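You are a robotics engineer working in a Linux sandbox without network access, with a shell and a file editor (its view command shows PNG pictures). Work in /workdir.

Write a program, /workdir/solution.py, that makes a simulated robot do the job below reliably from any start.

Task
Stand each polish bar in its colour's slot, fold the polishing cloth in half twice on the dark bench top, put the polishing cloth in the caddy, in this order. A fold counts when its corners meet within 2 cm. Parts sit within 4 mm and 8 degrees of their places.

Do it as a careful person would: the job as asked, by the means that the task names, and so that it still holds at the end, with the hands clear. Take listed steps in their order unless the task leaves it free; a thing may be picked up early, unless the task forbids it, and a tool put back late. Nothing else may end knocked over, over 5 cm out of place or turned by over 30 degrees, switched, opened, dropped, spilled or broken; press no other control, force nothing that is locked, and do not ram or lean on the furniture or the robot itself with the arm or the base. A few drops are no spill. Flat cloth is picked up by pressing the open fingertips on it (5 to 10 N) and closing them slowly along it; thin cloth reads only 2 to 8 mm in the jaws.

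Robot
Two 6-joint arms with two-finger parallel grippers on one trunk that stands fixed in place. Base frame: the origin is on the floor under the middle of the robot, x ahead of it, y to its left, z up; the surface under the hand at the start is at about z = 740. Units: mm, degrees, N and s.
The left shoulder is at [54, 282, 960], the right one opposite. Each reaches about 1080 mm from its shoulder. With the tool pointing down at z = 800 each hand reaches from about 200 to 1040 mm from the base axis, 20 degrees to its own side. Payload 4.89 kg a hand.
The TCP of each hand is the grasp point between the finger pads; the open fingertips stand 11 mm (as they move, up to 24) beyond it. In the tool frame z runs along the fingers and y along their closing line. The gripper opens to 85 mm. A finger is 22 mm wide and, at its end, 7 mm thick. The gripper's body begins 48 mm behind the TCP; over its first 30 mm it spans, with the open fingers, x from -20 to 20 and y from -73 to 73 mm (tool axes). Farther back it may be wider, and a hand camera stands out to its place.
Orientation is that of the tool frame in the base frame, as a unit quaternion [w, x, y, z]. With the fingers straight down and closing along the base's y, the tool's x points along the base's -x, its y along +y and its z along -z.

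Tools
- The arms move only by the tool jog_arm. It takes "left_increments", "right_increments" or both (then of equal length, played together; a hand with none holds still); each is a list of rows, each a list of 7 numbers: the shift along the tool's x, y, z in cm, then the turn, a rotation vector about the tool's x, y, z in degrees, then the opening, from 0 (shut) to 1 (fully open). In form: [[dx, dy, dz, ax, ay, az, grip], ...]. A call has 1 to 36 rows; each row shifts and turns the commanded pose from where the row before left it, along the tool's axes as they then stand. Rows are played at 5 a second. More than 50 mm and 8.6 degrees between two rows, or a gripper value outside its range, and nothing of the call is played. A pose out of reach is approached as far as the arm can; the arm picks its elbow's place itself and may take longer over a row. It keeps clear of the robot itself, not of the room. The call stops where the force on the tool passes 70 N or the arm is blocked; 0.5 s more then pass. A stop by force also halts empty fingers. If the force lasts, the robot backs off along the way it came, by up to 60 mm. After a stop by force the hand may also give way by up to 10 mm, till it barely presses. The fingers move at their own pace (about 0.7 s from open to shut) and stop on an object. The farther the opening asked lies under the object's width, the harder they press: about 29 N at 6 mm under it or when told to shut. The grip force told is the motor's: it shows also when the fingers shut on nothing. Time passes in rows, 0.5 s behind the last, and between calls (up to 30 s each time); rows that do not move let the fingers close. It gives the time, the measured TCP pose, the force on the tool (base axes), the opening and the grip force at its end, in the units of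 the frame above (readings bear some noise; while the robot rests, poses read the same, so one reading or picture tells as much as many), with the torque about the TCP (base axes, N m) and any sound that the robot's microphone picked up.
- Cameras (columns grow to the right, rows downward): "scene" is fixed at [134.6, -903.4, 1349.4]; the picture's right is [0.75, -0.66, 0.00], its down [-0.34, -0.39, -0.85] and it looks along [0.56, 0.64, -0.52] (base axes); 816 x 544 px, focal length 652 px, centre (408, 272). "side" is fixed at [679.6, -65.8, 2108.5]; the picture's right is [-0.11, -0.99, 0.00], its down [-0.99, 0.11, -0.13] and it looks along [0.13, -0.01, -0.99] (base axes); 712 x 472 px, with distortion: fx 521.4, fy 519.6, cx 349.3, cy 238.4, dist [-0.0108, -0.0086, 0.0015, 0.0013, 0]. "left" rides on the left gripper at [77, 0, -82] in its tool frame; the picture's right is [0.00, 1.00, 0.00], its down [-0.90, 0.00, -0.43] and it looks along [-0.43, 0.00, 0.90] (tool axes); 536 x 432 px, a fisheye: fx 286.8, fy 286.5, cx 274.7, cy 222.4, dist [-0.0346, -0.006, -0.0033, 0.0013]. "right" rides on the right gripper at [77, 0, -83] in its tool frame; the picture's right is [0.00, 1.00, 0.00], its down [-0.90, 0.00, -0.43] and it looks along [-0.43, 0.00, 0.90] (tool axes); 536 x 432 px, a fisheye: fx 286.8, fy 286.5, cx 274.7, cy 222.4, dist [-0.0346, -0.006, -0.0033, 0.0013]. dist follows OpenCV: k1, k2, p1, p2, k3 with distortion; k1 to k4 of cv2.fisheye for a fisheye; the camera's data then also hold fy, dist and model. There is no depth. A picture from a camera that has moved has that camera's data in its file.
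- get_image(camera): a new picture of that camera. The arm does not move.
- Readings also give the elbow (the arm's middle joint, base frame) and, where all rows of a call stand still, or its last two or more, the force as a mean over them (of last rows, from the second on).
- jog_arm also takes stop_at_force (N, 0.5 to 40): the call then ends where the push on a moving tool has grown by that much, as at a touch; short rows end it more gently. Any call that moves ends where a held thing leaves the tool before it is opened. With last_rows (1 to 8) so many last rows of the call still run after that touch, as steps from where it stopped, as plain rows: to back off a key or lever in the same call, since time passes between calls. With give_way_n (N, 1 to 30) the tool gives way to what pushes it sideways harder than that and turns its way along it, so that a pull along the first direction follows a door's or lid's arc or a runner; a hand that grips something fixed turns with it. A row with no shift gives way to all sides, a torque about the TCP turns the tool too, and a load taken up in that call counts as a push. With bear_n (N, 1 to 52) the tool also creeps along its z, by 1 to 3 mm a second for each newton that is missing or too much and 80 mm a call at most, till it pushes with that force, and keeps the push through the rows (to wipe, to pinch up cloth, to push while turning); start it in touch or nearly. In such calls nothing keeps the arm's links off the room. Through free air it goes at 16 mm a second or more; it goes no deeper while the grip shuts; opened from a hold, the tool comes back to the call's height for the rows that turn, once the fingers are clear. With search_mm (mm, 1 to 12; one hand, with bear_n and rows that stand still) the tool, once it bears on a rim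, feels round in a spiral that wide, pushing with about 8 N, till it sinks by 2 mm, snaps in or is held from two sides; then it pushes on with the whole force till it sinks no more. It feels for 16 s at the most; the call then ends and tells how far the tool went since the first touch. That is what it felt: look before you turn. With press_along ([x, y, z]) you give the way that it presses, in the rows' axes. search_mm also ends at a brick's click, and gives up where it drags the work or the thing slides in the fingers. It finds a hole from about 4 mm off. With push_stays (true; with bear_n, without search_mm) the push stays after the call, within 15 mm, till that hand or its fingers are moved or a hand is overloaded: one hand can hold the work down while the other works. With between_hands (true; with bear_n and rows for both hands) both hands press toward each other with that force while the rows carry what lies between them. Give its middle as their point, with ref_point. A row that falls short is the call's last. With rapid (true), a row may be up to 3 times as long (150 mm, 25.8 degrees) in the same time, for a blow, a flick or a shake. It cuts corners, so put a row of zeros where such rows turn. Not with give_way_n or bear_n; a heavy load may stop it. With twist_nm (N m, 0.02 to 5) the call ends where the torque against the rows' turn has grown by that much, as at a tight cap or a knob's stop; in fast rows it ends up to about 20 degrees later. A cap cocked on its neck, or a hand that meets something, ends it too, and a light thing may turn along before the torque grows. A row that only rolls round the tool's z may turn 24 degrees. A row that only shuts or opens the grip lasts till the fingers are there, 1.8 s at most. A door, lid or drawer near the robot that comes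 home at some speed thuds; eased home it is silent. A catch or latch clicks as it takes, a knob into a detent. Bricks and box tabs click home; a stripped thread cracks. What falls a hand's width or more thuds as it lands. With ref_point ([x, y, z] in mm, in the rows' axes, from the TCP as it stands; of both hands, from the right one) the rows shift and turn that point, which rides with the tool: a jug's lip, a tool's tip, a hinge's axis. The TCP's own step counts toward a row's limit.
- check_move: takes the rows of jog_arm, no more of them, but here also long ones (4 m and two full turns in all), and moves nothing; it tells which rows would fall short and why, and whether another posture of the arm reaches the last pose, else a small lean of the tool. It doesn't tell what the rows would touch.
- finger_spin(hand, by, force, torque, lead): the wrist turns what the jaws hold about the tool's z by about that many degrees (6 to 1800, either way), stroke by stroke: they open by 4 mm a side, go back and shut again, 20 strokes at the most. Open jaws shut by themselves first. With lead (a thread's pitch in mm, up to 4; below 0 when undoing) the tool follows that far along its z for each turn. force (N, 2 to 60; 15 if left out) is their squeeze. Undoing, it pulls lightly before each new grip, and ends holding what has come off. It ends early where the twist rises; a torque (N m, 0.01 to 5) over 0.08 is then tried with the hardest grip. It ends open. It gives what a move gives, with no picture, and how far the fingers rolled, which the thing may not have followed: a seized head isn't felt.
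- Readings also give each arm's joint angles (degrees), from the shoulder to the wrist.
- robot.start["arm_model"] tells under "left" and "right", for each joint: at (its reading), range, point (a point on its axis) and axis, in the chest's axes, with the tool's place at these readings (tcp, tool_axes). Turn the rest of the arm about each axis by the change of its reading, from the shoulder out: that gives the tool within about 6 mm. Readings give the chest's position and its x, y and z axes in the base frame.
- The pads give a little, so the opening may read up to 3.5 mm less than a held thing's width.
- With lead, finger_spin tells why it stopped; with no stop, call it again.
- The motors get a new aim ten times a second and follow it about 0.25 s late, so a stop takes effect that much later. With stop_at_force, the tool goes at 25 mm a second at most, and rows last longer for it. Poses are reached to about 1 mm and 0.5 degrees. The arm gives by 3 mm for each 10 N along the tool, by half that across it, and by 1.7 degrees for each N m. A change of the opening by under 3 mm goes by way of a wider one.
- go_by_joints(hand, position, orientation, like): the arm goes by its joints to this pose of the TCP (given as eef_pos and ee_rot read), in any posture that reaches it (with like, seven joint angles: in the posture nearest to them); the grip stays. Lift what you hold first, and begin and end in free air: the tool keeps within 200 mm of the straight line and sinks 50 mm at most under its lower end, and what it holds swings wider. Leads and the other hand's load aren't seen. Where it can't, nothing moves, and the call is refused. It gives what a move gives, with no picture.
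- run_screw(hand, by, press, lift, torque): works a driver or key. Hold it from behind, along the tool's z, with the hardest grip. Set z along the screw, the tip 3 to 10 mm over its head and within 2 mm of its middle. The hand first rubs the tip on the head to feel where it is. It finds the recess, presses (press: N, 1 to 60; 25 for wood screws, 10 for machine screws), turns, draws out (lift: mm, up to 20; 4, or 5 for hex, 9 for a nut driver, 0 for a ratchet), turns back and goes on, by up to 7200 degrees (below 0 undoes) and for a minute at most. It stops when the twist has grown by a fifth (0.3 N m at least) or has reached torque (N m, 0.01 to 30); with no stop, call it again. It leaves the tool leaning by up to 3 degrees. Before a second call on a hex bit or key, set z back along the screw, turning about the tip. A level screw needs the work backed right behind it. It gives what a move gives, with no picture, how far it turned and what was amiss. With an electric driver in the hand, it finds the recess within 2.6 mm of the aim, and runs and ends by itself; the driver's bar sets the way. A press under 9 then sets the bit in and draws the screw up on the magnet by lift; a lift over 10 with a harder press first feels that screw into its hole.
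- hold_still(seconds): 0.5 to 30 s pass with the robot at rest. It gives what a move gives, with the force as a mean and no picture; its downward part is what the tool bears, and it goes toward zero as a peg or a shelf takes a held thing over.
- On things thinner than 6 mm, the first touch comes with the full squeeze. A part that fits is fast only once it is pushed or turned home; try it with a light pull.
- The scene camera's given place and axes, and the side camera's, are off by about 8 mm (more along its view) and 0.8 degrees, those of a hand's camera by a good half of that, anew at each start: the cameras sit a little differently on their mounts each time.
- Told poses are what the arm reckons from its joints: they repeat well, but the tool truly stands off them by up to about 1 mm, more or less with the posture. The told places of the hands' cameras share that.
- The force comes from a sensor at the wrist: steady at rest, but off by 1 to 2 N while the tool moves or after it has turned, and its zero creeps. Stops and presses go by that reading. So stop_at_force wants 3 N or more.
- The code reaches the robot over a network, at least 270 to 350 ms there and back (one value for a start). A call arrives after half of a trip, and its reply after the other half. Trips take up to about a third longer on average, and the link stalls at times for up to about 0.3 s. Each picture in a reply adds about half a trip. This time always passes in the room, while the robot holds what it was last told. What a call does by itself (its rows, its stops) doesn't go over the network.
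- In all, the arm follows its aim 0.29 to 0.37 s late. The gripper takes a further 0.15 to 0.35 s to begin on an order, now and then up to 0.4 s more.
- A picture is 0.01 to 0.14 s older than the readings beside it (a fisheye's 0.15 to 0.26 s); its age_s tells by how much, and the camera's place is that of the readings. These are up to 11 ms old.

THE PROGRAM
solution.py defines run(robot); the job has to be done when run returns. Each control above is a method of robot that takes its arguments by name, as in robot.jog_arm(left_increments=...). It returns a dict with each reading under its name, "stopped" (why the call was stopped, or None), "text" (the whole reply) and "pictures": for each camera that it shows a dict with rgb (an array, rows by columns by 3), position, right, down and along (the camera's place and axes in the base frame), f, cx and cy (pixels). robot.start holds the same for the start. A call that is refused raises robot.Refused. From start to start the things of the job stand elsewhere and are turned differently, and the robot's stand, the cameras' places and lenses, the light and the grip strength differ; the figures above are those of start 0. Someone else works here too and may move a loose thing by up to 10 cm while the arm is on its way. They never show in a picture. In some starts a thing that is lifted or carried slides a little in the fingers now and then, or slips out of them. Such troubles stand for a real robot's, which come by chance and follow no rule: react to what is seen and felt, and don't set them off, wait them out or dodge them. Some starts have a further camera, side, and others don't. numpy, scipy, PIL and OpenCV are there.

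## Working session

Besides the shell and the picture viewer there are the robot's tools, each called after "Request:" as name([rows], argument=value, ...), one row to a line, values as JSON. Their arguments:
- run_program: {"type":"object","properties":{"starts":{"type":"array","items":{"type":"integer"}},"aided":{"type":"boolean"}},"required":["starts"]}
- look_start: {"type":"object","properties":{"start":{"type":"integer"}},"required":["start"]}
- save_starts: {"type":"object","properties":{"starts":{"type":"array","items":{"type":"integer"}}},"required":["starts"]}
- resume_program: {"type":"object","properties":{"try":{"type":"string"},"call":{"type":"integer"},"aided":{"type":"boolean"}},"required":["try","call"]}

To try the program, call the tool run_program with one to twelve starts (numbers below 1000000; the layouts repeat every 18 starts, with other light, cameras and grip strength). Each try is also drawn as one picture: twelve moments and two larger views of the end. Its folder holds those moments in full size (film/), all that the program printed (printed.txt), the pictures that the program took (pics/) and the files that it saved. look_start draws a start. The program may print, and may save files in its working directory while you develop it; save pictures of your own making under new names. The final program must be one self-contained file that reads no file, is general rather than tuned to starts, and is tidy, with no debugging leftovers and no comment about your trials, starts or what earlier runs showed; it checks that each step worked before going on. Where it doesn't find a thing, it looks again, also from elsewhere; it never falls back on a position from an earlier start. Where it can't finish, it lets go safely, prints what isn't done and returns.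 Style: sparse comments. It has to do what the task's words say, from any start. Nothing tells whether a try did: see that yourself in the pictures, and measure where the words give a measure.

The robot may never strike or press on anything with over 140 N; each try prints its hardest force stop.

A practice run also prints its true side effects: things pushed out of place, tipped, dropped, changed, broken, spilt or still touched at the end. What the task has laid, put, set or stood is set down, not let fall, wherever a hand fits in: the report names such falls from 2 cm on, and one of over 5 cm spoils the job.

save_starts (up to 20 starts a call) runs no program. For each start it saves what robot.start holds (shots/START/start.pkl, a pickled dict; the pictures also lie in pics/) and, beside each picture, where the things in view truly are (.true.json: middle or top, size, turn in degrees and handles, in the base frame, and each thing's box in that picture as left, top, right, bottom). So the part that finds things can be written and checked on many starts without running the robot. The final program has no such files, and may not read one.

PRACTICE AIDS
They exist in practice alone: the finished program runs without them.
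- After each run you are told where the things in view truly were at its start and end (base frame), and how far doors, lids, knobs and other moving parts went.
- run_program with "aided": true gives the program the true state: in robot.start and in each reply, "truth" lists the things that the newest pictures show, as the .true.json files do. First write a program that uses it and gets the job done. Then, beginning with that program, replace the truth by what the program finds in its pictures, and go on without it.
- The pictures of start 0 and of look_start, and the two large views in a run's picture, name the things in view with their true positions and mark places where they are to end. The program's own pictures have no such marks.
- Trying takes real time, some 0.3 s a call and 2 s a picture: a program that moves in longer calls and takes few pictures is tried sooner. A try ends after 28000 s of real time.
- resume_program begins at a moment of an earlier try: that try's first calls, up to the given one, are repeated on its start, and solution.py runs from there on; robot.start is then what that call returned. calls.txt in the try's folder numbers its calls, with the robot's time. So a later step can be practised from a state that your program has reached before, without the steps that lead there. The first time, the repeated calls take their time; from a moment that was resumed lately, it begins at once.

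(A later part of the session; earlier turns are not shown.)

View /workdir/dev/t2.png

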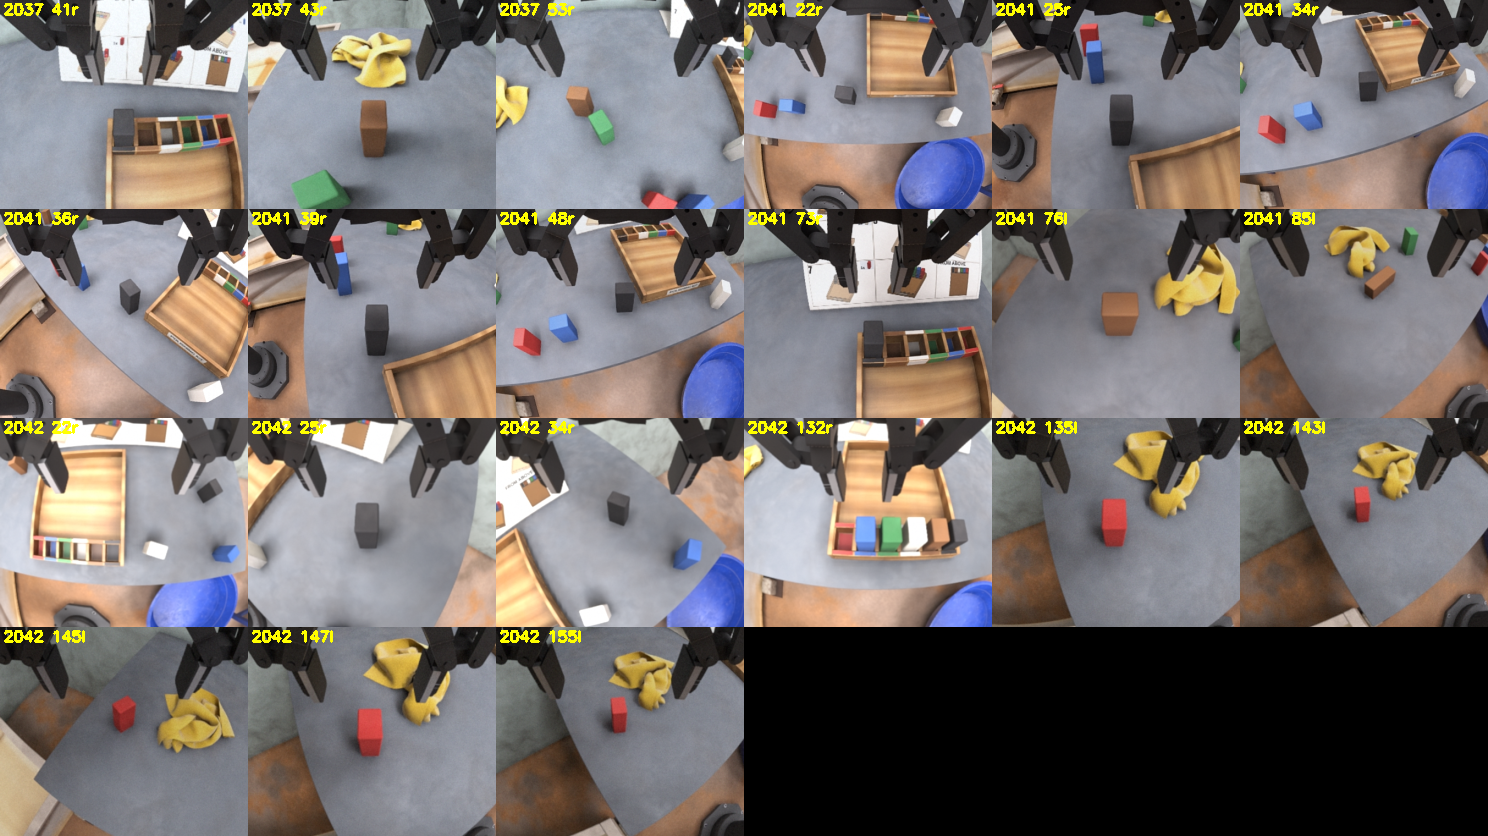

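View /workdir/dev/m0.png

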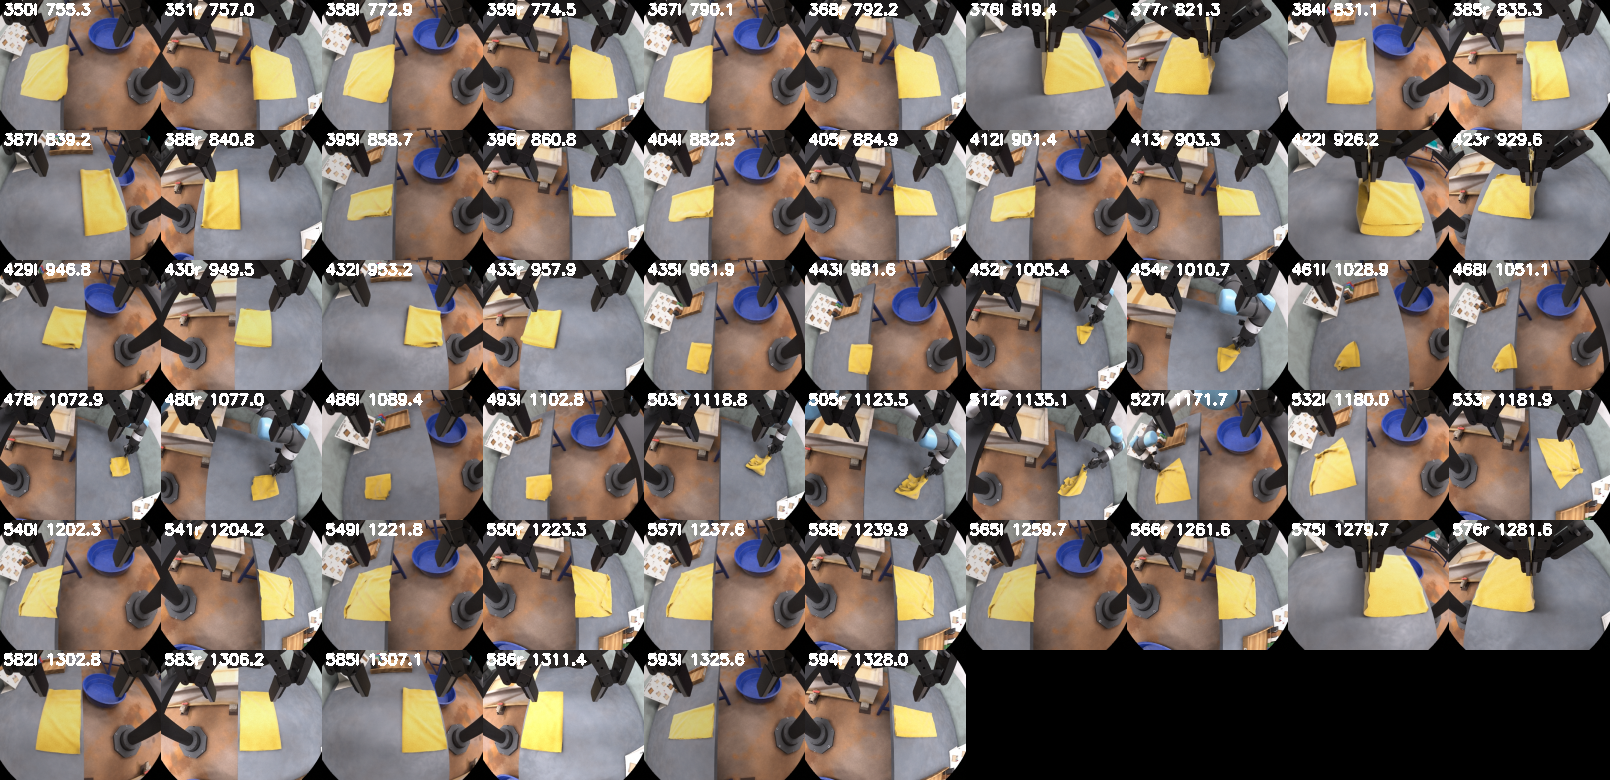

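View /workdir/dev/t.png

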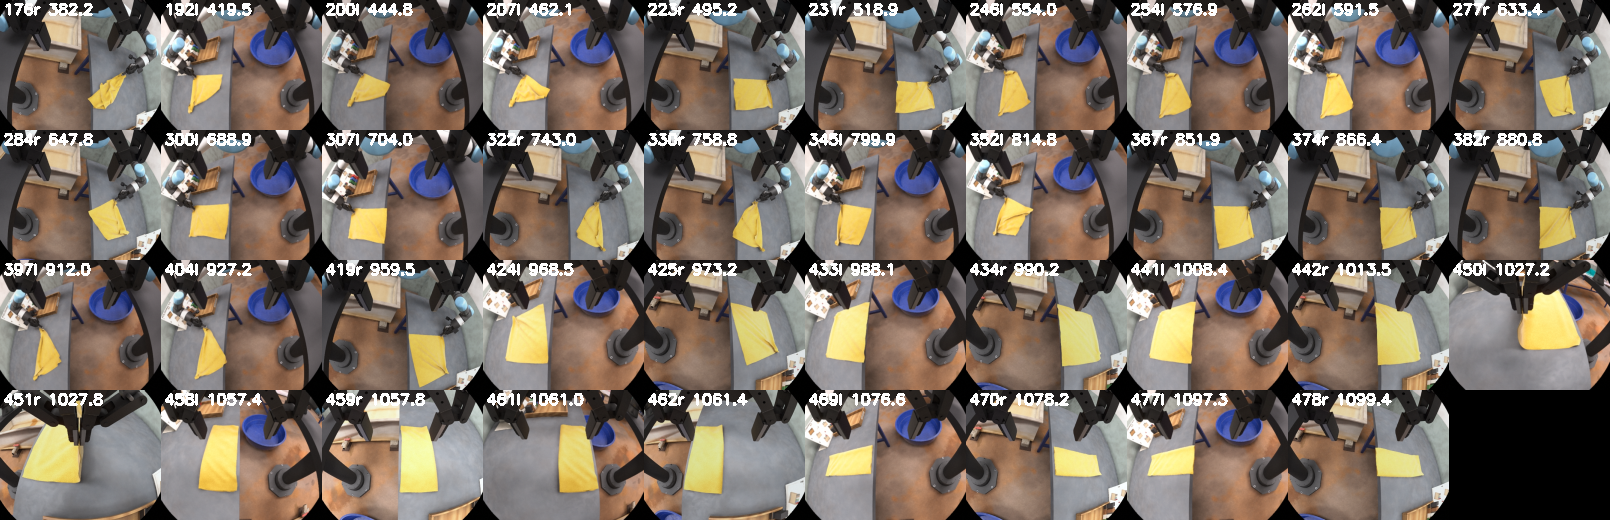

